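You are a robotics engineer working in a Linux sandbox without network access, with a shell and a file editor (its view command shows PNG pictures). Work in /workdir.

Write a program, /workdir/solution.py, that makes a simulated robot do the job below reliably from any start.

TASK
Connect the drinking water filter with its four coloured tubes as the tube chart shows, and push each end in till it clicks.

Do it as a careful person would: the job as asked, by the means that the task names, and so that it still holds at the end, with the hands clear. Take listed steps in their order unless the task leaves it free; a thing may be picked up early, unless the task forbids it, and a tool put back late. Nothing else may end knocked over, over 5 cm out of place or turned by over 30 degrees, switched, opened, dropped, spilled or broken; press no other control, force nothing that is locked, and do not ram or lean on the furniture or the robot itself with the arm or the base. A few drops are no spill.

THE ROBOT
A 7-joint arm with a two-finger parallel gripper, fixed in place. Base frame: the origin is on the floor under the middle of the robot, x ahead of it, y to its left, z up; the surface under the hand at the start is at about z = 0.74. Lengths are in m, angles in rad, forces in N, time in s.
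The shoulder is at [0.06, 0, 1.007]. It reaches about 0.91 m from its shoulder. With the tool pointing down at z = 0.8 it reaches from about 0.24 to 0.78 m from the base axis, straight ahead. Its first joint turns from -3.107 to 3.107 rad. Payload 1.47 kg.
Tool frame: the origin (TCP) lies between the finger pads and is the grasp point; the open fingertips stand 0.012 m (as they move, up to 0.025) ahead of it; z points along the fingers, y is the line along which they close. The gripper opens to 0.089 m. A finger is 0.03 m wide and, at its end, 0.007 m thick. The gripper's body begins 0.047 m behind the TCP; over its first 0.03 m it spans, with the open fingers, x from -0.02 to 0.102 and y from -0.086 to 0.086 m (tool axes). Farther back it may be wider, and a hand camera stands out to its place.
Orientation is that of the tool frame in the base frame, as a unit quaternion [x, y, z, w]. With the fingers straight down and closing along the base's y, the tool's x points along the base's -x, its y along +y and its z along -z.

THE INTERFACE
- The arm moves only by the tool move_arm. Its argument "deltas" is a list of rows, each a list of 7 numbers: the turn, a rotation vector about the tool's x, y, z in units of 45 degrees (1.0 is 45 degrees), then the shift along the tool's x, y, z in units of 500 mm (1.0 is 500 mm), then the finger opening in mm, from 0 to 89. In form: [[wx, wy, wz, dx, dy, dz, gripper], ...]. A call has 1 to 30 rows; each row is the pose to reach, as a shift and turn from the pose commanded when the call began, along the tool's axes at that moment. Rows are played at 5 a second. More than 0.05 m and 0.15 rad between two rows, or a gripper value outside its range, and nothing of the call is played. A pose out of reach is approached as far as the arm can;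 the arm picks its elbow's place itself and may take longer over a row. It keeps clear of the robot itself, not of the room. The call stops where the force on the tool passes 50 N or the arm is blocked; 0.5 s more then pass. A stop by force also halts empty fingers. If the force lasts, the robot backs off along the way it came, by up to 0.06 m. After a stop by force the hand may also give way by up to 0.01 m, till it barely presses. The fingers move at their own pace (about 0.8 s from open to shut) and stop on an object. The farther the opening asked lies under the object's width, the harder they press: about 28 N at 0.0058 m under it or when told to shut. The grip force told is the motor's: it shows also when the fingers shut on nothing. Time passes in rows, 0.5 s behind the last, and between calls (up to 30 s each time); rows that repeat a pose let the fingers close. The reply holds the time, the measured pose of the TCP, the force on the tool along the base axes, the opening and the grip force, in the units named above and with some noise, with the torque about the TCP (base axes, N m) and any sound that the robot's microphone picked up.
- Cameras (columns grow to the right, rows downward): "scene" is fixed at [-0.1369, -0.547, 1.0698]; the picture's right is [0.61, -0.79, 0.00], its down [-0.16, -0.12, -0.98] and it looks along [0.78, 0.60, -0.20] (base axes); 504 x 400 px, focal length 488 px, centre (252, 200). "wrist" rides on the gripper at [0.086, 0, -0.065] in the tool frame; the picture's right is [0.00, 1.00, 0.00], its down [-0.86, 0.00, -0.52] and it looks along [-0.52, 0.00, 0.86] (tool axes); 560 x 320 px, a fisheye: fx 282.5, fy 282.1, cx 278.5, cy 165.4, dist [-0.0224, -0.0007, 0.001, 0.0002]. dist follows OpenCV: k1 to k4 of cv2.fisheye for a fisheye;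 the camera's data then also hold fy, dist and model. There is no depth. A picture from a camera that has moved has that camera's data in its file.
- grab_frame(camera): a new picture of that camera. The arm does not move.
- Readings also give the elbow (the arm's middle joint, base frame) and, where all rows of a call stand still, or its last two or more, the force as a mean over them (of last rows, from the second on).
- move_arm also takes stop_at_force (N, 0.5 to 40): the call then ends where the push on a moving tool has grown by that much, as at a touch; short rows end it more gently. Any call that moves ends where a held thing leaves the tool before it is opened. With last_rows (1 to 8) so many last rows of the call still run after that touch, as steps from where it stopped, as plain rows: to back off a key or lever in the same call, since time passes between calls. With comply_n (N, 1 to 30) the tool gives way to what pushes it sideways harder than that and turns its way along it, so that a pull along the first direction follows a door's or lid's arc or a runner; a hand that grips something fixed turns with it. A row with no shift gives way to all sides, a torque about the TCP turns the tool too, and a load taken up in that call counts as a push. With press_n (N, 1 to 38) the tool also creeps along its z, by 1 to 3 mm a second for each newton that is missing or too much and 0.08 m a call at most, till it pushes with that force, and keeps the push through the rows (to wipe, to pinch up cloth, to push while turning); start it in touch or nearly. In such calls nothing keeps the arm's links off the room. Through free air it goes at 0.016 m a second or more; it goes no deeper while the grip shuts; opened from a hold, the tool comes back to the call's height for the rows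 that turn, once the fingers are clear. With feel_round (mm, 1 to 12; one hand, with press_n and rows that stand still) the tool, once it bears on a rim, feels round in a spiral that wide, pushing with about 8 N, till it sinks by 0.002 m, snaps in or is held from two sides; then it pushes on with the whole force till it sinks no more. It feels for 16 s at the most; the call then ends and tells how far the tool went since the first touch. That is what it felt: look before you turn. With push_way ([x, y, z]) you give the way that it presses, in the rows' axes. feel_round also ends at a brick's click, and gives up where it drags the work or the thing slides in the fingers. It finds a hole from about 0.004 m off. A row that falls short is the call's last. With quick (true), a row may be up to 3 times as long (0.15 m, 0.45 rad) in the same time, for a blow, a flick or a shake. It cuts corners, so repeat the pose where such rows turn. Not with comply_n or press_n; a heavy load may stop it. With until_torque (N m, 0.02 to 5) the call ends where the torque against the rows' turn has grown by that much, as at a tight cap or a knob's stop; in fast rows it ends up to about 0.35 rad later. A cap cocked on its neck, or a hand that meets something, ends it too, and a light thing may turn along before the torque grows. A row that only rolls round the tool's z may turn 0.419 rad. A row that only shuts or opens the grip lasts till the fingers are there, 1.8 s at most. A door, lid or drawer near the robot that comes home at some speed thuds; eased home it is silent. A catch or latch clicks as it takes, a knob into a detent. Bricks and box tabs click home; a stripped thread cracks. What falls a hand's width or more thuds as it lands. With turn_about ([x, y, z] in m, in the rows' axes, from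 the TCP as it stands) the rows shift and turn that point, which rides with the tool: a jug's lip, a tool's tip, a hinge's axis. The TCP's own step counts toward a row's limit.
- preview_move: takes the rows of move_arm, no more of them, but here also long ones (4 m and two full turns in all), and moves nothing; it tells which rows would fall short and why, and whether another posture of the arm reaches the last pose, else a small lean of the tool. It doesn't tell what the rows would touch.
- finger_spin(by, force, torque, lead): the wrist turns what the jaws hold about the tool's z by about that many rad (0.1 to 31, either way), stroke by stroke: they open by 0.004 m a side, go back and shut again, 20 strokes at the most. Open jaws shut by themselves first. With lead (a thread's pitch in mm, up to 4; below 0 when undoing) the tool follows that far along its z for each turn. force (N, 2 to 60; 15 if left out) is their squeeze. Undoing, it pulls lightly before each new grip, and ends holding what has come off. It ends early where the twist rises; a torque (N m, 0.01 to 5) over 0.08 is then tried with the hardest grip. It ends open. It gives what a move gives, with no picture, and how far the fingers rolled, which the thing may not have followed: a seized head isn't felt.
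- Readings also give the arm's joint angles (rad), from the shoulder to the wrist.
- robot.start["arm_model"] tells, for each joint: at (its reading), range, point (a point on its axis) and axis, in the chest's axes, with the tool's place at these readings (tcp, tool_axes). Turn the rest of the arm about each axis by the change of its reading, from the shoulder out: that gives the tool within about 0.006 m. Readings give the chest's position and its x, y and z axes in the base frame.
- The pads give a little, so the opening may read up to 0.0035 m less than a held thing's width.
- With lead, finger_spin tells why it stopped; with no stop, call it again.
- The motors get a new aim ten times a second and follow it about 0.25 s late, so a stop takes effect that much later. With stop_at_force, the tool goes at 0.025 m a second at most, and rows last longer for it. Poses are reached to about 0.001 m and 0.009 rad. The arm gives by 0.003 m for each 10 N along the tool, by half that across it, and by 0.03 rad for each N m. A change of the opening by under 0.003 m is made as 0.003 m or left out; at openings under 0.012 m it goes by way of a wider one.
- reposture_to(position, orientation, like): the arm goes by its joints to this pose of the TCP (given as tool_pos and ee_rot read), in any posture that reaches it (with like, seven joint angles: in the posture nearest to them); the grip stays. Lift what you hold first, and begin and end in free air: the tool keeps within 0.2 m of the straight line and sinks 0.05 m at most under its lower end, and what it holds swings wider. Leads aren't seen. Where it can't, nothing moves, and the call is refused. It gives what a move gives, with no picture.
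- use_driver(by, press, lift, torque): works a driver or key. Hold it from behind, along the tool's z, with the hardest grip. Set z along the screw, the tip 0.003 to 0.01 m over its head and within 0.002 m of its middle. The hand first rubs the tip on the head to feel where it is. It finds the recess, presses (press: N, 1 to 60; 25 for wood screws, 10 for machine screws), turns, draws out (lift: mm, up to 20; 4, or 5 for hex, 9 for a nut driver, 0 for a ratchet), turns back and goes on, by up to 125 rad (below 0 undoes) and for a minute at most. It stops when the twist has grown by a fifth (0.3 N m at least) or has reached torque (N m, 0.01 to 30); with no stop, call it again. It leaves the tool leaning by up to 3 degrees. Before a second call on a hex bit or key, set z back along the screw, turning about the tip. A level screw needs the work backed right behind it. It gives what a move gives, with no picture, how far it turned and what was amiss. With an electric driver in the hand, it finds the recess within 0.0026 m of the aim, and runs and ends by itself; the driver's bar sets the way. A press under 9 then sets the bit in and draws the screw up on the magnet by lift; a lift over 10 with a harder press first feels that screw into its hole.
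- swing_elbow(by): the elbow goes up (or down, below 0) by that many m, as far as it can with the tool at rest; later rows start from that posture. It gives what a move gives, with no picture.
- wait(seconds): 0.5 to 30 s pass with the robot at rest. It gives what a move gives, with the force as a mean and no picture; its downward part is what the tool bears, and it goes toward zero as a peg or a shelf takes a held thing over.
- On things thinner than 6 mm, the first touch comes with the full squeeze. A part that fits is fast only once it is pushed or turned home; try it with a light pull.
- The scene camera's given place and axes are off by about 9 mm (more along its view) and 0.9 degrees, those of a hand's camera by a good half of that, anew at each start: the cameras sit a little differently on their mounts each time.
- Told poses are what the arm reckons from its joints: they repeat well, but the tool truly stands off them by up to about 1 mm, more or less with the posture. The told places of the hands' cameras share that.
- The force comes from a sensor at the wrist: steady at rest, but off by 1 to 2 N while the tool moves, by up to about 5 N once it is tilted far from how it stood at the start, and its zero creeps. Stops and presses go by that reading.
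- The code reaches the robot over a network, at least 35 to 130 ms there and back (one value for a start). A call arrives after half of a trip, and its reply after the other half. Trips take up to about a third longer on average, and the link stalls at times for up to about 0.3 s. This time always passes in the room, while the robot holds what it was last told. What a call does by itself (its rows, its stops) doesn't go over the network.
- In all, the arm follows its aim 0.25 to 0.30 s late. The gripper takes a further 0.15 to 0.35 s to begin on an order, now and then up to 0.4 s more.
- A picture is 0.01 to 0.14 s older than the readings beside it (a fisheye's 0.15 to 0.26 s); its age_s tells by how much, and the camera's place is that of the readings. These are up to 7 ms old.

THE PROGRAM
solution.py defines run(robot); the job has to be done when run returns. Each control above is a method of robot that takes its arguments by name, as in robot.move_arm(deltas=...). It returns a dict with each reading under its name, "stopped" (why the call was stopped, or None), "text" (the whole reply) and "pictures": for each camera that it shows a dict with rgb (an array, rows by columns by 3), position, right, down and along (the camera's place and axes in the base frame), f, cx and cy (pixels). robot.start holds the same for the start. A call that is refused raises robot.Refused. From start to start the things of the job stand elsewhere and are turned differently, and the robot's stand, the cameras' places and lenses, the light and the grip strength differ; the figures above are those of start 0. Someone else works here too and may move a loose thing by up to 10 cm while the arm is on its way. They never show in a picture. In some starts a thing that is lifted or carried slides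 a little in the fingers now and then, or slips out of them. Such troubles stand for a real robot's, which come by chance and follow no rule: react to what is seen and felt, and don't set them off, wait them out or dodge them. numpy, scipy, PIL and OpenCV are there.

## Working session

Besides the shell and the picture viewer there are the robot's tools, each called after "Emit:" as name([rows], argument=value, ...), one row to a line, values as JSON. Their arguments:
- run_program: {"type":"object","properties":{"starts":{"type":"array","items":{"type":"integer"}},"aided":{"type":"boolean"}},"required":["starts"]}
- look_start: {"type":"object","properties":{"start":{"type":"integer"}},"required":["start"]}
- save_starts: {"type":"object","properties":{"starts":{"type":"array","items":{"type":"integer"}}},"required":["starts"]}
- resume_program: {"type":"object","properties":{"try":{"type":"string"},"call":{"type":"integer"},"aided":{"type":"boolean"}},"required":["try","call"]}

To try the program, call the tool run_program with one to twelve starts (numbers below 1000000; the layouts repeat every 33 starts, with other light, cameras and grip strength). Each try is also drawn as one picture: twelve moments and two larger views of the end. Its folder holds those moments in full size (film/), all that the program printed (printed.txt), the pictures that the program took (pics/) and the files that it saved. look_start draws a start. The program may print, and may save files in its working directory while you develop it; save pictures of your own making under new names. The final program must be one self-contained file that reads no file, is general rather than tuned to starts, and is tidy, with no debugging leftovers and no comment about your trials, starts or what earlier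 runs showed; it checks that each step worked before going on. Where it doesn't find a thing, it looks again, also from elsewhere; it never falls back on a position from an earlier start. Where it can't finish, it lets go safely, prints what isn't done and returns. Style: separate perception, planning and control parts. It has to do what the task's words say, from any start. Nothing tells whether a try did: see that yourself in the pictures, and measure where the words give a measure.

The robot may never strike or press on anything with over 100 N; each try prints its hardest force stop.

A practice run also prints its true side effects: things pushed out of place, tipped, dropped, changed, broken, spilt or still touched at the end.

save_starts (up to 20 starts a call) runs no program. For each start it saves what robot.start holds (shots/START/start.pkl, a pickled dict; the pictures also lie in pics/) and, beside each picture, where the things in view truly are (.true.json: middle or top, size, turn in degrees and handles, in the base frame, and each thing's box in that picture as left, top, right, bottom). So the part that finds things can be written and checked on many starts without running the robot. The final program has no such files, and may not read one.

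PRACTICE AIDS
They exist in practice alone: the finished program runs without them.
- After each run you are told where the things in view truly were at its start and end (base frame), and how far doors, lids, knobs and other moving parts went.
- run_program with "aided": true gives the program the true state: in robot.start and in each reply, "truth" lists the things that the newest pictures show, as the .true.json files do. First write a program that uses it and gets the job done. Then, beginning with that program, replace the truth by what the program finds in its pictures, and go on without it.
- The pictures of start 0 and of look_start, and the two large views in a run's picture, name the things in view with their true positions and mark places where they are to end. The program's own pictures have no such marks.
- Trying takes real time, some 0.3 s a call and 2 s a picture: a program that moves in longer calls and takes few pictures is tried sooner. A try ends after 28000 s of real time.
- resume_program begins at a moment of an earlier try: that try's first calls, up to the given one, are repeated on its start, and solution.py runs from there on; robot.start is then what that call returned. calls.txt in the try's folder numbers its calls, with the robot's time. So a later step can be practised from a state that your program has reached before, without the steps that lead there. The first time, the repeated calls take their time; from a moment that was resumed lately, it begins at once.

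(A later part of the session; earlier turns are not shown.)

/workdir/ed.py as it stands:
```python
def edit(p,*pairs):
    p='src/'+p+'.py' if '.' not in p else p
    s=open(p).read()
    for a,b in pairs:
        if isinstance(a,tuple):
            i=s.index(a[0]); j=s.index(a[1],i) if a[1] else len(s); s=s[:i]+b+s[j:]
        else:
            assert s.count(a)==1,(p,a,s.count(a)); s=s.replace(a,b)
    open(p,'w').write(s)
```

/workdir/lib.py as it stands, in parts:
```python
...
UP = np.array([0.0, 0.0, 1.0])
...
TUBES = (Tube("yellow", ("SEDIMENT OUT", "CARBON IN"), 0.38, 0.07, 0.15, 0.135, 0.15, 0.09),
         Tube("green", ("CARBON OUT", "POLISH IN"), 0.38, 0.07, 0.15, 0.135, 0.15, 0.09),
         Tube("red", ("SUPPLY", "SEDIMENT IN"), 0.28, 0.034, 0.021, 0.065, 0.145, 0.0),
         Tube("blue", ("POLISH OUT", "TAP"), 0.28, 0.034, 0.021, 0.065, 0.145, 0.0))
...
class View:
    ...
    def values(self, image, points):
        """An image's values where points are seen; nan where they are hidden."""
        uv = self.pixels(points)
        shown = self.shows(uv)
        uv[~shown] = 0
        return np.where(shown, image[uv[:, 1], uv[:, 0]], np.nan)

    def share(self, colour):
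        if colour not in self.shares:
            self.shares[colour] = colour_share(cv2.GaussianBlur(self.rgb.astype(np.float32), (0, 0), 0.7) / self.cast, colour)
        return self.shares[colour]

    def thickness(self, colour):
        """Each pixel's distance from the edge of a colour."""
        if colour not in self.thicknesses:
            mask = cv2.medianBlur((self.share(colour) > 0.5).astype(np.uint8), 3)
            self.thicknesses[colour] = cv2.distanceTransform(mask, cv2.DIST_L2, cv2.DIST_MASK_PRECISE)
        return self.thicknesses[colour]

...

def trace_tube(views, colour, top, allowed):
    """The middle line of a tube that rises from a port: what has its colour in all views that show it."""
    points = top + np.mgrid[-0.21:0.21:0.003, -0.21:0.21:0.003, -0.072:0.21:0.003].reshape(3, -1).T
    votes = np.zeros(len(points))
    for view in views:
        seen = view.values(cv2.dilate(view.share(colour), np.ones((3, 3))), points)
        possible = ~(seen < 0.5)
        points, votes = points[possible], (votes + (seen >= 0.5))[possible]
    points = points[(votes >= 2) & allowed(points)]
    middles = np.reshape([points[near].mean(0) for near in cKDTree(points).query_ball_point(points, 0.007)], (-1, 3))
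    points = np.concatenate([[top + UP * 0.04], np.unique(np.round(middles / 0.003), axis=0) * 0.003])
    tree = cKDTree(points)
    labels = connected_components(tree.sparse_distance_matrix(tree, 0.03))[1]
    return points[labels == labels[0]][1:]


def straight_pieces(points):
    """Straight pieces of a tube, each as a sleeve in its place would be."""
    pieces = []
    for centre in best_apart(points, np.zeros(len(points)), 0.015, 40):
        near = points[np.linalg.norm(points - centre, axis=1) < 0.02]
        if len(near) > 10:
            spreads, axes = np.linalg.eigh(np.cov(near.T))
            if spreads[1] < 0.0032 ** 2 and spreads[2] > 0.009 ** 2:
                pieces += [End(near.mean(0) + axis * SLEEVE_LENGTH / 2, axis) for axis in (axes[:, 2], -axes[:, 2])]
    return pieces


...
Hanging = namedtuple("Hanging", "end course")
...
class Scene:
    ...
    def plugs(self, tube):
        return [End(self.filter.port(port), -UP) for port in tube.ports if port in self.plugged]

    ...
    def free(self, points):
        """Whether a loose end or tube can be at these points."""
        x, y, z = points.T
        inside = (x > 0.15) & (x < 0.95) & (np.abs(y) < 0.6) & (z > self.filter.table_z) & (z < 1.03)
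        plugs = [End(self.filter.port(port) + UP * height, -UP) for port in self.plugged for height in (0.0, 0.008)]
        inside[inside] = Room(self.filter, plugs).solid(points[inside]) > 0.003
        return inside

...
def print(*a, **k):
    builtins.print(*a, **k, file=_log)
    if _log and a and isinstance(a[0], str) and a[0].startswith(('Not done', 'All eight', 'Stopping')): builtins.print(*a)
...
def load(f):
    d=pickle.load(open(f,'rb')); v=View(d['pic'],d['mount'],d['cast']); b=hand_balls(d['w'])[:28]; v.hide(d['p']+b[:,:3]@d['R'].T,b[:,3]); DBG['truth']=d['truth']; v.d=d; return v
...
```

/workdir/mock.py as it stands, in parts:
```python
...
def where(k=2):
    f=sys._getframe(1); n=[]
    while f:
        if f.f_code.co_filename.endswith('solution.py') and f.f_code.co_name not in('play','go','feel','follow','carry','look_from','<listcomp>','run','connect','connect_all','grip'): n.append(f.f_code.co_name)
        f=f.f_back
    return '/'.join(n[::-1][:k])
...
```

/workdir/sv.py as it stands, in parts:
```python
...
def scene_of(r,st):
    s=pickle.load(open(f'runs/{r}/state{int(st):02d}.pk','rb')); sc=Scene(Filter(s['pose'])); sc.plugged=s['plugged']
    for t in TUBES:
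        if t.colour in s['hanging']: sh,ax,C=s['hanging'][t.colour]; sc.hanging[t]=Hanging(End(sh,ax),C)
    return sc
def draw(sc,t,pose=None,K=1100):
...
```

Emit:
run_program(starts=[16,22,27,28,26,7,30,11,15,20,17,18], aided=true)

```text
start 16: the program ran to its end; ended at 1303 s after 552 calls; force stops 0; side effects: none; picture: runs/023_start16/film.png
truly, at the start (base frame, m): red tube middle [0.472, -0.364, 0.744]; red tube end middle [0.372, -0.35, 0.747], turned -86.0 degrees; red tube end middle [0.376, -0.394, 0.747], turned -86.0 degrees; yellow tube middle [0.479, 0.173, 0.744]; yellow tube end middle [0.372, 0.15, 0.747], turned -95.0 degrees; yellow tube end middle [0.368, 0.106, 0.747], turned -95.0 degrees; green tube middle [0.468, -0.238, 0.751]; green tube end middle [0.4, -0.175, 0.747], turned -64.0 degrees; green tube end middle [0.419, -0.214, 0.747], turned -63.0 degrees; blue tube middle [0.514, 0.276, 0.744]; blue tube end middle [0.421, 0.314, 0.747], turned -99.0 degrees; blue tube end middle [0.414, 0.27, 0.747], turned -99.0 degrees; drinking water filter middle [0.593, -0.052, 0.778], turned -90.0 degrees
truly, at the end (base frame, m): red tube middle [0.592, 0.099, 0.913]; red tube end middle [0.664, 0.073, 0.822], turned -156.0 degrees; red tube end middle [0.521, 0.132, 0.823], turned -151.0 degrees; yellow tube middle [0.606, -0.051, 0.891]; yellow tube end middle [0.665, -0.177, 0.822], turned -35.0 degrees; yellow tube end middle [0.593, 0.072, 0.822], turned -107.0 degrees; green tube middle [0.467, 0.116, 0.822]; green tube end middle [0.521, 0.073, 0.822], turned 140.0 degrees; green tube end middle [0.471, 0.077, 0.756], turned 126.0 degrees; blue tube middle [0.594, -0.207, 0.912]; blue tube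 end middle [0.522, -0.178, 0.822], turned -71.0 degrees; blue tube end middle [0.665, -0.237, 0.822], turned -98.0 degrees; drinking water filter middle [0.593, -0.052, 0.778], turned -90.0 degrees; tube chart middle [0.836, 0.041, 0.873], turned -88.0 degrees
Stopping: cap ['green tube in CARBON OUT']

start 22: the program ran to its end; ended at 869 s after 377 calls; force stops 0; side effects: none; picture: runs/023_start22/film.png
truly, at the start (base frame, m): red tube middle [0.582, -0.344, 0.744]; red tube end middle [0.482, -0.353, 0.747], turned -72.0 degrees; red tube end middle [0.495, -0.395, 0.747], turned -72.0 degrees; yellow tube middle [0.802, 0.214, 0.744]; yellow tube end middle [0.7, 0.244, 0.747], turned -126.0 degrees; yellow tube end middle [0.674, 0.209, 0.747], turned -126.0 degrees; green tube middle [0.571, -0.262, 0.755]; green tube end middle [0.45, -0.216, 0.747], turned -97.0 degrees; green tube end middle [0.446, -0.259, 0.747], turned -97.0 degrees; blue tube middle [0.54, 0.203, 0.744]; blue tube end middle [0.441, 0.224, 0.747], turned -89.0 degrees; blue tube end middle [0.442, 0.18, 0.747], turned -89.0 degrees; drinking water filter middle [0.61, -0.054, 0.778], turned -92.0 degrees
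truly, at the end (base frame, m): red tube middle [0.616, 0.098, 0.91]; red tube end middle [0.686, 0.069, 0.822], turned -122.0 degrees; red tube end middle [0.546, 0.134, 0.822], turned -114.0 degrees; yellow tube middle [0.627, -0.054, 0.889]; yellow tube end middle [0.615, 0.071, 0.822], turned -121.0 degrees; yellow tube end middle [0.676, -0.181, 0.822], turned -12.0 degrees; green tube middle [0.564, -0.048, 0.924]; green tube end middle [0.543, 0.074, 0.822], turned 172.0 degrees; green tube end middle [0.604, -0.178, 0.822], turned -175.0 degrees; blue tube middle [0.605, -0.207, 0.912]; blue tube end middle [0.533, -0.176, 0.822], turned -69.0 degrees; blue tube end middle [0.674, -0.241, 0.822], turned -90.0 degrees; drinking water filter middle [0.61, -0.054, 0.778], turned -92.0 degrees
All eight ends are home.

start 27: the program ran to its end; ended at 791 s after 366 calls; force stops 0; side effects: none; picture: runs/023_start27/film.png
truly, at the start (base frame, m): red tube middle [0.568, -0.306, 0.744]; red tube end middle [0.468, -0.317, 0.747], turned -71.0 degrees; red tube end middle [0.482, -0.359, 0.747], turned -71.0 degrees; yellow tube middle [0.498, 0.269, 0.753]; yellow tube end middle [0.393, 0.276, 0.747], turned -110.0 degrees; yellow tube end middle [0.378, 0.235, 0.747], turned -110.0 degrees; green tube middle [0.483, -0.212, 0.745]; green tube end middle [0.411, -0.115, 0.747], turned -84.0 degrees; green tube end middle [0.414, -0.159, 0.747], turned -87.0 degrees; blue tube middle [0.528, 0.346, 0.744]; blue tube end middle [0.429, 0.363, 0.747], turned -87.0 degrees; blue tube end middle [0.431, 0.319, 0.747], turned -87.0 degrees
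truly, at the end (base frame, m): red tube middle [0.596, 0.193, 0.911]; red tube end middle [0.666, 0.163, 0.822], turned -148.0 degrees; red tube end middle [0.528, 0.232, 0.822], turned -121.0 degrees; yellow tube middle [0.62, 0.043, 0.91]; yellow tube end middle [0.649, -0.086, 0.822], turned 100.0 degrees; yellow tube end middle [0.595, 0.167, 0.822], turned -89.0 degrees; green tube middle [0.489, 0.027, 0.863]; green tube end middle [0.523, 0.172, 0.822], turned -163.0 degrees; green tube end middle [0.577, -0.081, 0.822], turned -168.0 degrees; blue tube middle [0.578, -0.107, 0.913]; blue tube end middle [0.506, -0.077, 0.823], turned -62.0 degrees; blue tube end middle [0.644, -0.146, 0.822], turned -52.0 degrees; drinking water filter middle [0.586, 0.043, 0.778], turned -94.0 degrees
All eight ends are home.

start 28: the program ran to its end; ended at 1300 s after 492 calls; force stops 0; side effects: purifier blue tube b is still touched; picture: runs/023_start28/film.png
truly, at the start (base frame, m): red tube middle [0.66, -0.32, 0.744]; red tube end middle [0.572, -0.272, 0.747], turned -106.0 degrees; red tube end middle [0.559, -0.314, 0.747], turned -106.0 degrees; yellow tube middle [0.46, 0.245, 0.749]; yellow tube end middle [0.394, 0.241, 0.747], turned -129.0 degrees; yellow tube end middle [0.367, 0.206, 0.747], turned -128.0 degrees; green tube middle [0.611, -0.239, 0.744]; green tube end middle [0.485, -0.219, 0.747], turned -95.0 degrees; green tube end middle [0.481, -0.263, 0.747], turned -95.0 degrees; blue tube middle [0.534, 0.376, 0.744]; blue tube end middle [0.441, 0.413, 0.747], turned -99.0 degrees; blue tube end middle [0.434, 0.369, 0.747], turned -99.0 degrees
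truly, at the end (base frame, m): red tube middle [0.534, 0.273, 0.91]; red tube end middle [0.61, 0.25, 0.823], turned 60.0 degrees; red tube end middle [0.463, 0.298, 0.822], turned 59.0 degrees; yellow tube middle [0.514, 0.312, 0.808]; yellow tube end middle [0.535, 0.259, 0.768], turned -93.0 degrees; yellow tube end middle [0.539, 0.244, 0.823], turned -75.0 degrees; green tube middle [0.491, 0.11, 0.896]; green tube end middle [0.558, -0.005, 0.822], turned -120.0 degrees; green tube end middle [0.467, 0.238, 0.823], turned 154.0 degrees; blue tube middle [0.563, -0.028, 0.919]; blue tube end middle [0.487, -0.011, 0.822], turned -48.0 degrees; blue tube end middle [0.64, -0.06, 0.837], turned -37.0 degrees; tube chart middle [0.827, 0.032, 0.873], turned -91.0 degrees; drinking water filter middle [0.549, 0.12, 0.778], turned -86.0 degrees
Stopping: cap ['yellow tube in SEDIMENT OUT', 'blue tube in TAP']

start 26: the program ran to its end; ended at 845 s after 387 calls; force stops 0; side effects: none; picture: runs/023_start26/film.png
truly, at the start (base frame, m): red tube middle [0.621, -0.292, 0.744]; red tube end middle [0.521, -0.3, 0.747], turned -73.0 degrees; red tube end middle [0.534, -0.342, 0.747], turned -73.0 degrees; yellow tube middle [0.71, 0.343, 0.744]; yellow tube end middle [0.581, 0.349, 0.747], turned -83.0 degrees; yellow tube end middle [0.586, 0.305, 0.747], turned -83.0 degrees; green tube middle [0.538, -0.169, 0.746]; green tube end middle [0.437, -0.105, 0.747], turned -73.0 degrees; green tube end middle [0.45, -0.147, 0.747], turned -72.0 degrees; blue tube middle [0.675, 0.452, 0.744]; blue tube end middle [0.585, 0.496, 0.747], turned -103.0 degrees; blue tube end middle [0.575, 0.454, 0.747], turned -103.0 degrees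; drinking water filter middle [0.657, 0.049, 0.778], turned -88.0 degrees
truly, at the end (base frame, m): red tube middle [0.65, 0.199, 0.911]; red tube end middle [0.724, 0.177, 0.822], turned -136.0 degrees; red tube end middle [0.578, 0.231, 0.822], turned -128.0 degrees; yellow tube middle [0.663, 0.038, 0.911]; yellow tube end middle [0.734, -0.073, 0.822], turned 3.0 degrees; yellow tube end middle [0.652, 0.173, 0.822], turned -103.0 degrees; green tube middle [0.579, 0.027, 0.885]; green tube end middle [0.58, 0.17, 0.822], turned -162.0 degrees; green tube end middle [0.662, -0.076, 0.822], turned -163.0 degrees; blue tube middle [0.665, -0.104, 0.912]; blue tube end middle [0.59, -0.079, 0.822], turned -64.0 degrees; blue tube end middle [0.736, -0.133, 0.822], turned -77.0 degrees; drinking water filter middle [0.657, 0.049, 0.778], turned -88.0 degrees
All eight ends are home.

start 7: the program did not end by itself; ended at 316 s after 151 calls; force stops 0; side effects: none; picture: runs/023_start7/film.png
truly, at the start (base frame, m): red tube middle [0.659, -0.262, 0.744]; red tube end middle [0.568, -0.305, 0.747], turned -52.0 degrees; red tube end middle [0.595, -0.34, 0.747], turned -52.0 degrees; yellow tube middle [0.516, 0.417, 0.744]; yellow tube end middle [0.397, 0.366, 0.747], turned -57.0 degrees; yellow tube end middle [0.42, 0.329, 0.747], turned -57.0 degrees; green tube middle [0.538, -0.145, 0.745]; green tube end middle [0.45, -0.053, 0.747], turned -101.0 degrees; green tube end middle [0.441, -0.096, 0.747], turned -101.0 degrees; blue tube middle [0.613, 0.566, 0.744]; blue tube end middle [0.522, 0.525, 0.747], turned -53.0 degrees; blue tube end middle [0.548, 0.49, 0.747], turned -53.0 degrees; drinking water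 filter middle [0.618, 0.11, 0.778], turned -91.0 degrees
truly, at the end (base frame, m): red tube middle [0.659, -0.262, 0.744]; red tube end middle [0.568, -0.305, 0.747], turned -52.0 degrees; red tube end middle [0.595, -0.34, 0.747], turned -52.0 degrees; yellow tube middle [0.625, 0.098, 0.908]; yellow tube end middle [0.688, -0.016, 0.822], turned 41.0 degrees; yellow tube end middle [0.621, 0.235, 0.822], turned -73.0 degrees; green tube middle [0.609, 0.234, 0.902]; green tube end middle [0.601, 0.242, 0.772], turned -9.0 degrees; green tube end middle [0.549, 0.237, 0.822], turned -7.0 degrees; blue tube middle [0.613, 0.566, 0.744]; blue tube end middle [0.522, 0.525, 0.747], turned -53.0 degrees; blue tube end middle [0.548, 0.49, 0.747], turned -53.0 degrees; drinking water filter middle [0.618, 0.11, 0.778], turned -91.0 degrees

start 30: the program ran to its end; ended at 890 s after 407 calls; force stops 0; side effects: none; picture: runs/023_start30/film.png
truly, at the start (base frame, m): red tube middle [0.546, -0.311, 0.744]; red tube end middle [0.445, -0.309, 0.747], turned -79.0 degrees; red tube end middle [0.454, -0.352, 0.747], turned -79.0 degrees; yellow tube middle [0.625, 0.337, 0.744]; yellow tube end middle [0.495, 0.345, 0.747], turned -84.0 degrees; yellow tube end middle [0.5, 0.302, 0.747], turned -84.0 degrees; green tube middle [0.486, -0.139, 0.759]; green tube end middle [0.372, -0.077, 0.747], turned -103.0 degrees; green tube end middle [0.362, -0.119, 0.747], turned -103.0 degrees; blue tube middle [0.51, 0.367, 0.744]; blue tube end middle [0.433, 0.394, 0.747], turned -123.0 degrees; blue tube end middle [0.41, 0.356, 0.747], turned -122.0 degrees; drinking water filter middle [0.546, 0.039, 0.778], turned -91.0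 degrees
truly, at the end (base frame, m): red tube middle [0.549, 0.19, 0.911]; red tube end middle [0.62, 0.163, 0.822], turned -122.0 degrees; red tube end middle [0.478, 0.225, 0.822], turned -114.0 degrees; yellow tube middle [0.552, 0.027, 0.911]; yellow tube end middle [0.615, -0.087, 0.823], turned 24.0 degrees; yellow tube end middle [0.548, 0.163, 0.822], turned -96.0 degrees; green tube middle [0.493, 0.042, 0.923]; green tube end middle [0.476, 0.165, 0.822], turned -170.0 degrees; green tube end middle [0.543, -0.086, 0.822], turned -174.0 degrees; blue tube middle [0.534, -0.15, 0.89]; blue tube end middle [0.614, -0.148, 0.822], turned 55.0 degrees; blue tube end middle [0.472, -0.085, 0.822], turned 78.0 degrees; drinking water filter middle [0.546, 0.039, 0.778], turned -91.0 degrees
All eight ends are home.

start 11: the program ran to its end; ended at 854 s after 388 calls; force stops 0; side effects: none; picture: runs/023_start11/film.png
truly, at the start (base frame, m): red tube middle [0.496, -0.247, 0.744]; red tube end middle [0.396, -0.243, 0.747], turned -80.0 degrees; red tube end middle [0.404, -0.286, 0.747], turned -80.0 degrees; yellow tube middle [0.482, 0.31, 0.748]; yellow tube end middle [0.361, 0.265, 0.748], turned -59.0 degrees; yellow tube end middle [0.381, 0.229, 0.748], turned -61.0 degrees; green tube middle [0.607, -0.316, 0.744]; green tube end middle [0.48, -0.287, 0.747], turned -93.0 degrees; green tube end middle [0.478, -0.33, 0.747], turned -93.0 degrees; blue tube middle [0.563, 0.277, 0.744]; blue tube end middle [0.463, 0.293, 0.748], turned -86.0 degrees; blue tube end middle [0.468, 0.244, 0.747], turned -84.0 degrees; drinking water filter middle [0.542, 0.008, 0.778], turned -90.0 degrees; tube chart middle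 [0.816, -0.007, 0.873], turned -97.0 degrees
truly, at the end (base frame, m): red tube middle [0.541, 0.161, 0.911]; red tube end middle [0.613, 0.134, 0.822], turned -129.0 degrees; red tube end middle [0.469, 0.192, 0.822], turned -127.0 degrees; yellow tube middle [0.547, 0.001, 0.914]; yellow tube end middle [0.541, 0.133, 0.823], turned 27.0 degrees; yellow tube end middle [0.615, -0.116, 0.822], turned 155.0 degrees; green tube middle [0.512, 0.007, 0.927]; green tube end middle [0.469, 0.132, 0.822], turned -179.0 degrees; green tube end middle [0.543, -0.117, 0.822], turned -151.0 degrees; blue tube middle [0.544, -0.146, 0.912]; blue tube end middle [0.471, -0.118, 0.822], turned -53.0 degrees; blue tube end middle [0.615, -0.176, 0.822], turned -83.0 degrees; drinking water filter middle [0.542, 0.008, 0.778], turned -90.0 degrees
All eight ends are home.

start 15: the program did not end by itself; ended at 528 s after 207 calls; force stops 0; side effects: none; picture: runs/023_start15/film.png
truly, at the start (base frame, m): red tube middle [0.543, -0.278, 0.744]; red tube end middle [0.445, -0.297, 0.747], turned -66.0 degrees; red tube end middle [0.463, -0.337, 0.747], turned -66.0 degrees; yellow tube middle [0.632, 0.324, 0.744]; yellow tube end middle [0.503, 0.337, 0.747], turned -86.0 degrees; yellow tube end middle [0.506, 0.293, 0.747], turned -86.0 degrees; green tube middle [0.679, -0.217, 0.744]; green tube end middle [0.55, -0.231, 0.747], turned -74.0 degrees; green tube end middle [0.563, -0.273, 0.748], turned -74.0 degrees; blue tube middle [0.498, 0.364, 0.752]; blue tube end middle [0.404, 0.33, 0.749], turned -57.0 degrees; blue tube end middle [0.428, 0.293, 0.748], turned -58.0 degrees; drinking water filter middle [0.623,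 0.046, 0.778], turned -88.0 degrees
truly, at the end (base frame, m): red tube middle [0.543, -0.278, 0.744]; red tube end middle [0.445, -0.297, 0.747], turned -66.0 degrees; red tube end middle [0.463, -0.337, 0.747], turned -66.0 degrees; yellow tube middle [0.631, 0.034, 0.913]; yellow tube end middle [0.7, -0.076, 0.822], turned 30.0 degrees; yellow tube end middle [0.618, 0.17, 0.822], turned -90.0 degrees; green tube middle [0.476, 0.147, 0.908]; green tube end middle [0.546, 0.167, 0.822], turned -177.0 degrees; green tube end middle [0.477, 0.155, 0.761], turned -169.0 degrees; blue tube middle [0.432, -0.177, 0.744]; blue tube end middle [0.504, -0.114, 0.749], turned 145.0 degrees; blue tube end middle [0.495, -0.101, 0.752], turned 128.0 degrees; drinking water filter middle [0.623, 0.046, 0.778], turned -88.0 degrees

start 20: the program ran to its end; ended at 851 s after 381 calls; force stops 0; side effects: none; picture: runs/023_start20/film.png
truly, at the start (base frame, m): red tube middle [0.511, -0.292, 0.744]; red tube end middle [0.412, -0.272, 0.747], turned -88.0 degrees; red tube end middle [0.413, -0.316, 0.747], turned -89.0 degrees; yellow tube middle [0.566, 0.318, 0.744]; yellow tube end middle [0.436, 0.319, 0.747], turned -80.0 degrees; yellow tube end middle [0.443, 0.276, 0.747], turned -82.0 degrees; green tube middle [0.465, -0.206, 0.753]; green tube end middle [0.381, -0.149, 0.747], turned -61.0 degrees; green tube end middle [0.402, -0.188, 0.747], turned -60.0 degrees; blue tube middle [0.659, 0.373, 0.747]; blue tube end middle [0.564, 0.347, 0.753], turned -61.0 degrees; blue tube end middle [0.574, 0.32, 0.748], turned -69.0 degrees; drinking water filter middle [0.586, 0.001, 0.778], turned -89.0 degrees; tube chart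 middle [0.84, -0.008, 0.873], turned -83.0 degrees
truly, at the end (base frame, m): red tube middle [0.582, 0.152, 0.911]; red tube end middle [0.654, 0.127, 0.822], turned -119.0 degrees; red tube end middle [0.51, 0.183, 0.822], turned -106.0 degrees; yellow tube middle [0.597, -0.006, 0.907]; yellow tube end middle [0.661, -0.122, 0.822], turned -48.0 degrees; yellow tube end middle [0.583, 0.125, 0.823], turned -103.0 degrees; green tube middle [0.517, -0.017, 0.877]; green tube end middle [0.511, 0.123, 0.822], turned -158.0 degrees; green tube end middle [0.589, -0.124, 0.822], turned -157.0 degrees; blue tube middle [0.592, -0.152, 0.912]; blue tube end middle [0.517, -0.126, 0.822], turned -63.0 degrees; blue tube end middle [0.662, -0.183, 0.822], turned -68.0 degrees; drinking water filter middle [0.586, 0.001, 0.778], turned -89.0 degrees
All eight ends are home.

start 17: the program ran to its end; ended at 964 s after 427 calls; force stops 0; side effects: none; picture: runs/023_start17/film.png
truly, at the start (base frame, m): red tube middle [0.569, -0.445, 0.744]; red tube end middle [0.495, -0.377, 0.747], turned -120.0 degrees; red tube end middle [0.473, -0.415, 0.747], turned -120.0 degrees; yellow tube middle [0.72, 0.224, 0.744]; yellow tube end middle [0.612, 0.295, 0.747], turned -113.0 degrees; yellow tube end middle [0.594, 0.255, 0.747], turned -113.0 degrees; green tube middle [0.652, -0.284, 0.744]; green tube end middle [0.529, -0.245, 0.747], turned -98.0 degrees; green tube end middle [0.523, -0.288, 0.747], turned -98.0 degrees; blue tube middle [0.509, 0.248, 0.744]; blue tube end middle [0.429, 0.297, 0.747], turned -120.0 degrees; blue tube end middle [0.407, 0.259, 0.747], turned -120.0 degrees; drinking water filter middle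 [0.539, 0.004, 0.778], turned -93.0 degrees
truly, at the end (base frame, m): red tube middle [0.546, 0.156, 0.911]; red tube end middle [0.616, 0.125, 0.822], turned -120.0 degrees; red tube end middle [0.476, 0.192, 0.822], turned -119.0 degrees; yellow tube middle [0.544, -0.005, 0.914]; yellow tube end middle [0.545, 0.128, 0.822], turned 35.0 degrees; yellow tube end middle [0.604, -0.124, 0.822], turned 168.0 degrees; green tube middle [0.513, 0.005, 0.927]; green tube end middle [0.473, 0.132, 0.822], turned 173.0 degrees; green tube end middle [0.533, -0.121, 0.822], turned -142.0 degrees; blue tube middle [0.533, -0.139, 0.91]; blue tube end middle [0.461, -0.118, 0.822], turned -55.0 degrees; blue tube end middle [0.602, -0.185, 0.822], turned -91.0 degrees; drinking water filter middle [0.539, 0.004, 0.778], turned -93.0 degrees
All eight ends are home.

start 18: the program ran to its end; ended at 835 s after 396 calls; force stops 0; side effects: none; picture: runs/023_start18/film.png
truly, at the start (base frame, m): red tube middle [0.714, -0.397, 0.744]; red tube end middle [0.62, -0.36, 0.747], turned -98.0 degrees; red tube end middle [0.614, -0.404, 0.747], turned -99.0 degrees; yellow tube middle [0.472, 0.26, 0.744]; yellow tube end middle [0.358, 0.205, 0.747], turned -63.0 degrees; yellow tube end middle [0.378, 0.166, 0.747], turned -63.0 degrees; green tube middle [0.536, -0.253, 0.744]; green tube end middle [0.404, -0.258, 0.747], turned -70.0 degrees; green tube end middle [0.419, -0.3, 0.747], turned -70.0 degrees; blue tube middle [0.618, 0.399, 0.744]; blue tube end middle [0.521, 0.423, 0.747], turned -91.0 degrees; blue tube end middle [0.52, 0.379, 0.747], turned -91.0 degrees
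truly, at the end (base frame, m): red tube middle [0.567, 0.152, 0.913]; red tube end middle [0.636, 0.12, 0.823], turned -164.0 degrees; red tube end middle [0.5, 0.193, 0.822], turned -150.0 degrees; yellow tube middle [0.562, -0.009, 0.91]; yellow tube end middle [0.565, 0.126, 0.822], turned 40.0 degrees; yellow tube end middle [0.612, -0.129, 0.822], turned 169.0 degrees; green tube middle [0.499, 0.001, 0.922]; green tube end middle [0.494, 0.133, 0.822], turned 180.0 degrees; green tube end middle [0.54, -0.122, 0.822], turned 166.0 degrees; blue tube middle [0.54, -0.15, 0.912]; blue tube end middle [0.469, -0.115, 0.822], turned -59.0 degrees; blue tube end middle [0.606, -0.189, 0.822], turned -72.0 degrees; drinking water filter middle [0.553, 0.002, 0.778], turned -96.0 degrees
All eight ends are home.
```

```bash
cd /workdir; for s in 7 15; do echo == $s; cat runs/023_start$s/printed.txt | tail -20; tail -12 runs/023_start$s/log.txt | cut -c1-220; tail -3 runs/023_start$s/calls.txt; done; cat lg.py
```

```text
== 7
   t=305.2 [0.535  0.161  0.9093] [-102  -39   -1] err [ 0.2 -0.1  0.4] F [0.0, 0.0, -0.1] T [0.01, 0.0, -0.03] w 0.0308 q [ 0.8  0.1 -0.7  2.2  1.   0.9  1.2] el 1.29
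   pic 26 confirm
  plug green 0.73 0.0
 PLUGGED green POLISH IN 1 0.0
 END plug green m0.00 [0.5496 0.2367 0.8164] az+90 -90 tilt 0.0 err [ 0.6 -0.3 -0.2] true yaw -7.0 tilt 0
 STATE 5 call None
   t=308.0 [0.461  0.1197 1.1358] [-112  -14    0] err [-0.4  0.9  1.4] F [0.1, -0.1, -0.1] T [0.02, 0.02, -0.02] w 0.0305 q [ 0.6 -0.3 -0.4  1.9  0.1  1.4  2.2] el 1.30
   pic 27 trace
   t=311.2 [0.5978 0.1778 1.0869] [-45 -14   0] err [-0.2  1.1  0.2] F [0.0, -0.1, 0.0] T [0.01, 0.01, -0.02] w 0.0308 q [ 0.5  0.5 -0.4  1.   0.4  1.8  0.9] el 1.24
   pic 28 trace
   t=316.2 [0.5325 0.2923 1.1093] [68  3  0] err [-0.3  1.1 -0.1] F [0.0, 0.1, -0.1] T [0.0, 0.0, -0.02] w 0.0308 q [ 0.7  0.3 -0.2  1.3  0.1  1.5 -0.7] el 1.28
   pic 29 trace
149 311.3 s grab_frame
150 316.2 s move_arm
151 316.4 s grab_frame
== 15
 END take green m0.78 [0.493  0.2214 0.7555] az+90 154 tilt 32.8 err [-0.2  0.8  1. ] true yaw -167.0 tilt 32
   t=499.0 [0.4848 0.2257 0.7827] [ 79 -35 -19] err [-0.2 -0.2 -0.6] F [-1.9, -0.4, -0.3] T [0.03, -0.23, 0.16] w 0.0308 q [ 0.5  0.5  0.2  2.  -0.8  1.1 -0.2] el 1.23
   t=501.0 [0.4847 0.2258 0.7828] [ 79 -35 -19] err [-0.3 -0.1 -0.5] F [-1.9, -0.5, -0.3] T [0.01, -0.24, 0.15] w 0.0168 q [ 0.5  0.5  0.2  2.  -0.8  1.1 -0.2] el 1.23
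   t=510.1 [0.4686 0.1606 0.792 ] [ 79 -35 -19] err [-0.3 -0.3 -0.1] F [-1.5, -0.5, -0.2] T [0.07, -0.2, 0.15] w 0.0168 q [ 0.4  0.4  0.2  2.2 -0.9  1.  -0.2] el 1.26
   t=512.1 [0.4686 0.1607 0.792 ] [ 79 -35 -19] err [-0.3 -0.2 -0.1] F [-1.9, -0.7, -0.1] T [0.07, -0.23, 0.17] w 0.0311 q [ 0.4  0.4  0.2  2.2 -0.9  1.  -0.2] el 1.26
   t=516.5 [0.4486 0.2141 0.8625] [ 79 -35 -19] err [0.3 0.4 0.5] F [-1.6, -0.6, -0.4] T [0.05, -0.21, 0.15] w 0.0311 q [ 0.5  0.3  0.3  2.1 -0.7  1.2 -0.3] el 1.28
   t=520.0 [0.5234 0.1964 1.1093] [68  3  0] err [-0.1  0.   0.1] F [-0.5, 0.1, 0.1] T [0.0, -0.08, -0.02] w 0.0311 q [ 0.2  0.1  0.2  1.6  0.   1.5 -0.8] el 1.30
   pic 45 trace
   t=524.9 [0.5889 0.0814 1.0867] [-45 -14   0] err [ 0.2 -0.6  0.2] F [0.1, 0.2, 0.5] T [-0.03, 0.0, 0.01] w 0.0311 q [ 0.1  0.4 -0.1  1.2  0.2  1.7  0.8] el 1.26
   pic 46 trace
   t=528.0 [0.452  0.0242 1.1338] [-112  -14    0] err [-0.1  0.2 -0.5] F [0.2, 0.1, 0.2] T [0.0, 0.03, 0.0] w 0.0311 q [ 0.1 -0.4 -0.1  2.   0.2  1.5  1.9] el 1.30
   pic 47 trace
205 525.0 s grab_frame
206 528.0 s move_arm
207 528.1 s grab_frame
import sys,re
# lg.py run [t0 t1 [n]] : without times only the notes; with times everything, compactly (n: notes only)
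f=sys.argv[1]; import glob; f=sorted(glob.glob(f'runs/{f}/log.txt') or glob.glob(f'runs/{f}*/log.txt'))[0]
t0,t1=(float(sys.argv[2]),float(sys.argv[3])) if len(sys.argv)>2 else (0,1e9)
notes=len(sys.argv)!=4
t=0; n=0; pic=0
for l in open(f):
    l=re.sub(r'np.float64|array','',re.sub(r' +',' ',l.rstrip())); l=re.sub(r'stops so far: \d+, the hardest at \d+ N','',l).replace('[ ','[').replace(' ]',']')
    l=l.replace('the force on the tool changed by as much as was asked; the commanded pose now lies on the row\'s line, as far along as the tool got','TOUCH').replace('; the commanded pose is now the measured one','').replace('out of reach, approached as far as the arm can: ','OOR ')
    m=re.match(r' t=([\d.]+)',l)
    if m: t=float(m[1])
    if l.startswith(' pic'): pic=int(l.split()[1])
    if not t0<=t<=t1: continue
    if notes:
        if m and not re.search('OOR|limit|block|left|slip|thud|lost|50 N',l) or l.startswith((' h ',' pic',' plug ',' END plug',' STATE','search',' reposture',' push',' held',' END held',' END take',' follow',' stand',' aim',' lay')): continue
        if m: l=re.sub(r' err.* q ',' q ',l)
        l=re.sub(r' az\+90.*err',' e',l); l=re.sub(r' true yaw .* tilt',' tilt',l)
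        print(('' if m else '%4.0f p%d'%(t,pic))+l[:170])
    else: print(re.sub(r' T \[.*?\]','',l)[:300])
```

```bash
cd /workdir && cat > t24.py <<'E'
from sv import *
import time
for r,st,far in (('023_start7',5,(27,28,29)),('023_start15',None,(45,46,47))):
    st=st or int(sorted(glob.glob(f'runs/{r}/state*'))[-1][-5:-3])
    F=[load(f) for n in far for f in glob.glob(f'runs/{r}/{n:03d}_*.pkl')]
    sc=scene_of(r,st); t=TUBES[1]; plug=sc.plugs(t)[0]; top=plug.shoulder
    points = top + np.mgrid[-0.21:0.21:0.003, -0.21:0.21:0.003, -0.072:0.21:0.003].reshape(3, -1).T
    votes = np.zeros(len(points))
    for view in F:
        seen = view.values(cv2.dilate(view.share('green'), np.ones((3, 3))), points)
        possible = ~(seen < 0.5)
        points, votes = points[possible], (votes + (seen >= 0.5))[possible]
    k=(votes>=2)&sc.free(points); print(r,k.sum(),(k&(votes==3)).sum())
    ims=[]
    for v in F:
        im=v.rgb[...,::-1].copy(); im[v.share('green')>0.5]=(255,0,255); ims.append(np.vstack([v.rgb[...,::-1],im]))
    cv2.imwrite(f'viz/{r}.png',cv2.resize(np.hstack(ims),None,fx=0.7,fy=0.7))
cv2.imwrite('viz/a.png',np.vstack([cv2.imread(f'viz/{r}.png') for r in('023_start7','023_start15')]))
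E
python t24.py
```

```text
023_start7 22261 2220
023_start15 29585 970
```

View /workdir/viz/a.png

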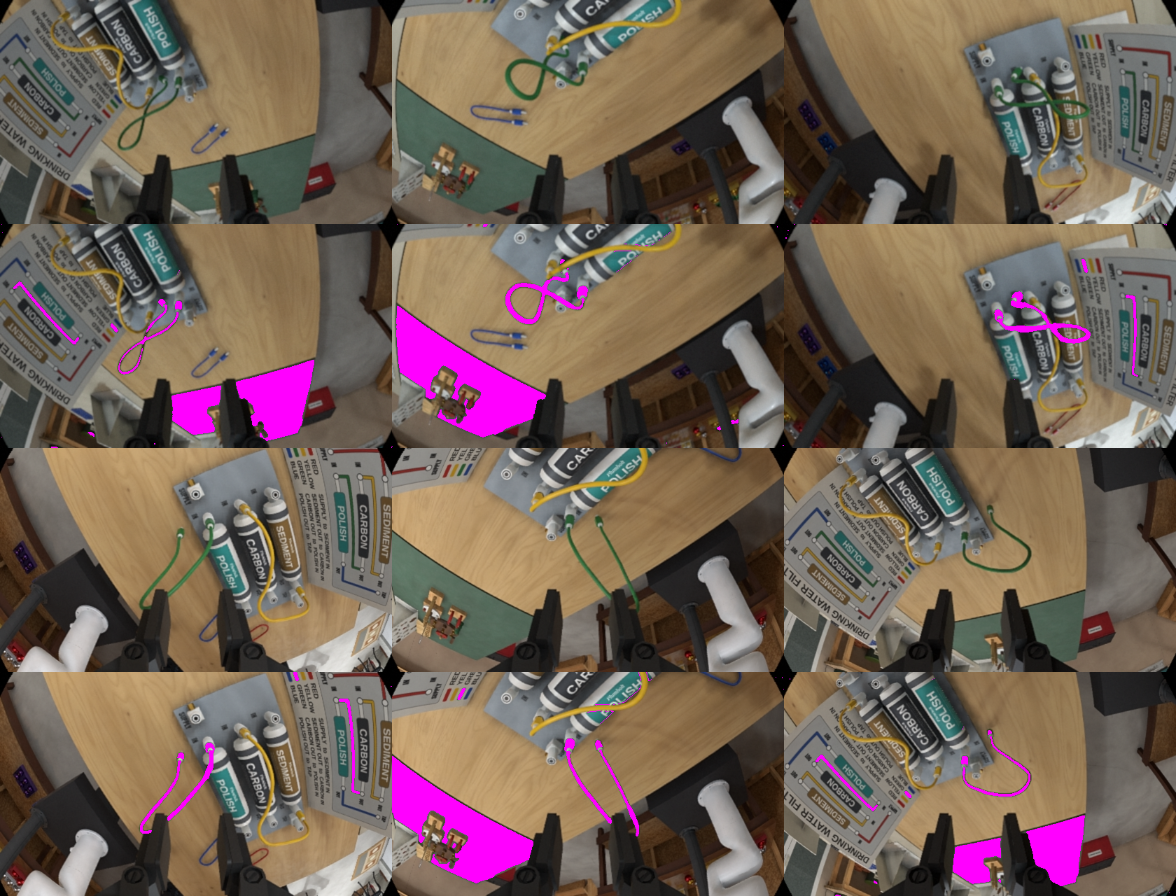

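```bash
cd /workdir && python - <<'E'
from ed import edit
edit('e_ends',(("def trace_tube(","def straight_pieces"),'''def tube_map(view, colour):
    """Where a view shows a tube's colour; nan on broad patches of it, which hide a tube."""
    broad = cv2.morphologyEx((view.thickness(colour) > 0).astype(np.uint8), cv2.MORPH_OPEN, np.ones((25, 25)))
    return np.where(cv2.dilate(broad, np.ones((9, 9))), np.nan, cv2.dilate(view.share(colour), np.ones((3, 3))))


def trace_tube(views, colour, top, allowed):
    """The middle line of a tube that rises from a port: what has its colour in all views that show it."""
    points = top + np.mgrid[-0.21:0.21:0.003, -0.21:0.21:0.003, -0.072:0.21:0.003].reshape(3, -1).T
    votes = np.zeros(len(points))
    for view in views:
        seen = view.values(tube_map(view, colour), points)
        possible = ~(seen < 0.5)
        points, votes = points[possible], (votes + (seen >= 0.5))[possible]
    points = points[(votes >= 2) & allowed(points)]
    middles = np.reshape([points[near].mean(0) for near in cKDTree(points).query_ball_point(points, 0.007)], (-1, 3))
    points = np.concatenate([[top + UP * 0.04], np.unique(np.round(middles / 0.003), axis=0) * 0.003])
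    cells, cell_of = np.unique(np.round(points / 0.01), axis=0, return_inverse=True)
    tree = cKDTree(cells)
    labels = connected_components(tree.sparse_distance_matrix(tree, 3.1, output_type="coo_matrix"))[1][cell_of.ravel()]
    return points[labels == labels[0]][1:]


'''))
E
sh mklib.sh; cat > t24.py <<'E'
from sv import *
import time
ims=[]
for r,st,far in (('023_start7',5,(27,28,29)),('023_start15',None,(45,46,47))):
    st=st or int(sorted(glob.glob(f'runs/{r}/state*'))[-1][-5:-3])
    F=[load(f) for n in far for f in glob.glob(f'runs/{r}/{n:03d}_*.pkl')]
    sc=scene_of(r,st); t=TUBES[1]; plug=sc.plugs(t)[0]; top=plug.shoulder
    t0=time.time(); c=trace_tube(F,'green',top,sc.free); print(len(c),time.time()-t0)
    sc.hanging[t]=Hanging(sc.hanging[t].end,c); ims.append(draw(sc,t))
cv2.imwrite('viz/a.png',np.hstack(ims))
E
python t24.py; python lg.py 023_start16 | cut -c1-150
```

```text
765 0.4344449043273926
421 0.30754947662353516
  20 p6cal 28 0.38 0.87 [3.1 2.5 -7.1 -2.1 -9.7 12.8] [0.5925 -0.0538 0.8159 -0.0058]
  29 p8 END found2 yellow m0.85 [0.3661 0.1489 0.7466] e [-0.6 -1.6 -0.3] tilt 90
  29 p8 END found2 yellow m0.84 [0.3617 0.1048 0.7454] e [-1. -1.7 -1.2] tilt 90
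  29 p8 plan 6.6 1.6 lean 45 [176. 45. 0.] 1
  47 p9 drag 0
  61 p10 areas [455. 0.]
  61 p10 first CARBON IN 172 1
  81 p11 touch [0. 0.] 4.8
 101 p12 PLUGGED yellow CARBON IN 1 0.0
 116 p15 traced 3 1085
 126 p17 END found3 yellow m0.75 [0.6614 0.1764 0.7522] e [-1.4 -2.1 -1.4] tilt 36
 143 p19 END found5 yellow m0.73 [0.6617 0.1765 0.7526] e [-1.1 -1.9 -1.] tilt 36
 143 p19 retraced 4
 143 p19 cost ((1.2), (0.1))
 143 p19 second SEDIMENT OUT 1.2 0.1 lean 32 [35. 3. -6.] round -133 to -165
 152 p20The yellow tube: the end is not where it was.
 174 p24 traced 3 1015
 189 p26 END found3 yellow m0.76 [0.5843 0.1652 0.7553] e [-0.3 -0.7 -0.4] tilt 10
 189 p26 retraced 635
 189 p26 cost ((1.9), (0.5))
 189 p26 second SEDIMENT OUT 1.9 0.5 lean 45 [113. -35. 0.] round -169 to -158
 240 p28 touch [0. 0.] 4.2
 261 p29 PLUGGED yellow SEDIMENT OUT 1 -0.0005
 267 p31 END found2 green m0.87 [0.4131 -0.2165 0.7456] e [-1. -0.2 -1.1] tilt 90
 267 p31 END found2 green m0.87 [0.3942 -0.177 0.7467] e [-0.9 0.2 -0.3] tilt 90
 267 p31 plan 6.3 3.6 lean 53 [-156. 37. -0.] -1
 279 p32 drag 0
 281 p32The green tube: it is caught on the way.
 301 p35 END found2 green m0.89 [0.3923 -0.178 0.7471] e [-1.7 -0.8 0.] tilt 90
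 301 p35 END found2 green m0.88 [0.4127 -0.2165 0.7455] e [-1.5 -0.2 -1.2] tilt 90
 301 p35 plan 8.7 6.2 lean 53 [-156. 37. -0.] -1
 313 p36 drag 0
 315 p36The green tube: it is caught on the way.
 336 p39 END found2 green m0.89 [0.3923 -0.1781 0.7468] e [-0.8 -0.9 -0.2] tilt 90
 336 p39 END found2 green m0.88 [0.4128 -0.2165 0.7452] e [-1.3 -0.2 -1.4] tilt 90
 336 p39 plan 11.8 9.2 lean 53 [-156. 37. -0.] -1
 336 p39 move [((1.3), 105, ([-156., -15., -0.]), ([0.398, -0.176, 0.77])), None]
 348 p40 drag 0
 376 p42 END found2 green m0.88 [0.3778 -0.0935 0.7478] e [-1.6 -1.1 -0.9] tilt 88
 376 p42 END found2 green m0.86 [0.423 -0.086 0.7551] e [-1.1 -1. -0.6] tilt 107
 376 p42 plan 3.7 1.0 lean 39 [-87. 51. -0.] -1
 386 p43 drag 0
 400 p44 areas [0. 814.]
 400 p44 first POLISH IN 90 -1
 424 p45 touch [0. 0.] 0.9
 427 p45 touch [-1. 0.] 0.8
 431 p45 touch [1. 0.] 2.4
 434 p45 touch [-0.5 0.] 0.6
 438 p45 touch [1.5 0.] 3.1
 460 p46 PLUGGED green POLISH IN 1 0.0005
 469 p49 traced 3 903
 479 p51 END found4 green m0.76 [0.4578 0.0746 0.7479] e [-0.7 -0.4 -1.2] tilt 60
 479 p51 retraced 108
 479 p51 cost ((13.8), (12.3))
 479 p51 rearrange way 149 later 4.0 [0.002 0.032 0.008] ((0.0), False, ([152., -34., 0.]))
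 505 p51The green tube: it is caught on the way.
 531 p54 END found2 red m0.91 [0.3667 -0.3504 0.7461] e [0.1 -0.1 -0.8] tilt 90
 531 p54 END found2 red m0.90 [0.3696 -0.3939 0.7471] e [-1. 0.4 0.] tilt 90
 531 p54 plan 3.8 1.2 lean 45 [-177. 45. -0.] 1
 557 p55 drag 0
 570 p56 areas [595. 165.]
 570 p56 first SUPPLY 135 1
 597 p57 touch [0. 0.] 0.1
 600 p57 touch [2. 0.] 0.0
 604 p57 touch [-2. 0.] 4.5
 624 p58 PLUGGED red SUPPLY 1 0.002
 635 p61 traced 3 312
 647 p63 END found3 red m0.76 [0.5527 0.1447 0.796] e [0.6 -0.7 0.3] tilt 12
 647 p63 retraced 239
 647 p63 cost ((1.7), (0.6))
 647 p63 second SEDIMENT IN 1.7 0.6 lean 32 [109. -35. 14.] round -46 to 90
 683 p65 touch [0. 0.] 4.3
 702 p66 PLUGGED red SEDIMENT IN 1 0.0005
 710 p68 END found2 blue m0.88 [0.417 0.3131 0.7457] e [1.3 -1.8 -1.] tilt 90
 710 p68 END found2 blue m0.87 [0.4095 0.2702 0.7471] e [0.8 -0.8 0.3] tilt 90
 710 p68 plan 2.6 1.1 lean 39 [170. 51. 0.] -1
 723 p69 drag 0
 737 p70 areas [193. 571.]
 737 p70 first POLISH OUT -165 -1
 764 p71 touch [0. 0.] 0.0
 767 p71 touch [2. 0.] -0.0
 771 p71 touch [-2. 0.] 5.2
 790 p72 PLUGGED blue POLISH OUT 1 0.0005
 801 p75 traced 3 526
 812 p77 END found4 blue m0.79 [0.5371 -0.2061 0.7948] e [-1.6 -0.3 -1.] tilt 12
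 812 p77 retraced 329
 812 p77 cost ((0.5), (0.1))
 812 p77 second TAP 0.5 0.1 lean 32 [-100. -44. -6.] round 33 to -120
 849 p79 touch [0. 0.] 4.1
 868 p80 PLUGGED blue TAP 1 0.0
 878 p83 inspect {'SEDIMENT OUT': (-1.6), 'POLISH OUT': (-0.2)}
 900 p86 inspect {'CARBON IN': (2.0), 'POLISH IN': (0.4), 'SUPPLY': (1.0), 'SEDIMENT IN': (1.2)}
 910 p89 traced 3 460
 924 p91 END found3 green m0.75 [0.4687 0.0922 0.7511] e [0.4 -0.8 -1.] tilt 46
 934 p93 END found4 green m0.76 [0.4693 0.0922 0.7515] e [0.9 -0.7 -0.6] tilt 46
 934 p93 retraced 171
 934 p93 cost ((40.3), (10.1))
 934 p93 rearrange way 143 later 20.1 [-0.006 0.021 0.004] None
 934 p93 swivel [-135. -97.5]
 980 p96 traced 3 578
 990 p98 END found3 green m0.83 [0.4716 0.0802 0.7526] e [1.4 -1.5 -1.] tilt 37
 990 p98 retraced 127
 990 p98 cost ((40.2), (11.9))
 990 p98 rearrange way -174 later 20.0 [-0.022 -0.016 0.003] None
 990 p98 swivel [-97.5 -142.5]
1034 p101 traced 3 547
1050 p103 END found3 green m0.71 [0.465 0.082 0.7526] e [-2.1 -1.6 1.3] tilt 47
1060 p105 END found4 green m0.77 [0.466 0.0832 0.7514] e [-1.2 -0.4 0.1] tilt 47
1060 p105 retraced 70
1060 p105 cost ((36.9), (6.8))
1060 p105 rearrange way 142 later 20.1 [-0.001 0.032 0.004] None
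1060 p105 swivel [-135. -97.5]
1087 p105The green tube: its free end does not hang well enough to be taken.
1107 p109 traced 3 545
1117 p111 END found3 green m0.76 [0.47 0.0736 0.752] e [1.3 -2.6 -0.8] tilt 40
1117 p111 retraced 271
1117 p111 cost ((40.0), (10.3))
1117 p111 rearrange way 169 later 20.0 [-0.019 0.01 0.004] None
1117 p111 swivel [-105. -135.]
1158 p114 traced 3 541
1169 p116 END found3 green m0.80 [0.4693 0.0758 0.7513] e [1.1 -2.8 -0.9] tilt 46
1169 p116 retraced 373
1169 p116 cost ((40.4), (10.5))
1169 p116 rearrange way 146 later 20.1 [-0.008 0.035 0.004] None
1169 p116 swivel [-135. -97.5]
1214 p119 traced 3 572
1230 p121 END found4 green m0.76 [0.4708 0.0702 0.7528] e [1.9 -1.3 0.] tilt 40
1230 p121 retraced 116
1230 p121 cost ((36.3), (6.8))
1230 p121 rearrange way -174 later 20.0 [-0.021 -0.007 0.003] None
1230 p121 swivel [-97.5 -142.5]
1265 p121The green tube: its free end does not hang well enough to be taken.
1283 p125 traced 3 515
1298 p127 END found3 green m0.69 [0.4664 0.0774 0.7513] e [-0.7 0.1 -1.] tilt 47
1298 p127Stopping: cap ['green tube in CARBON OUT']
```

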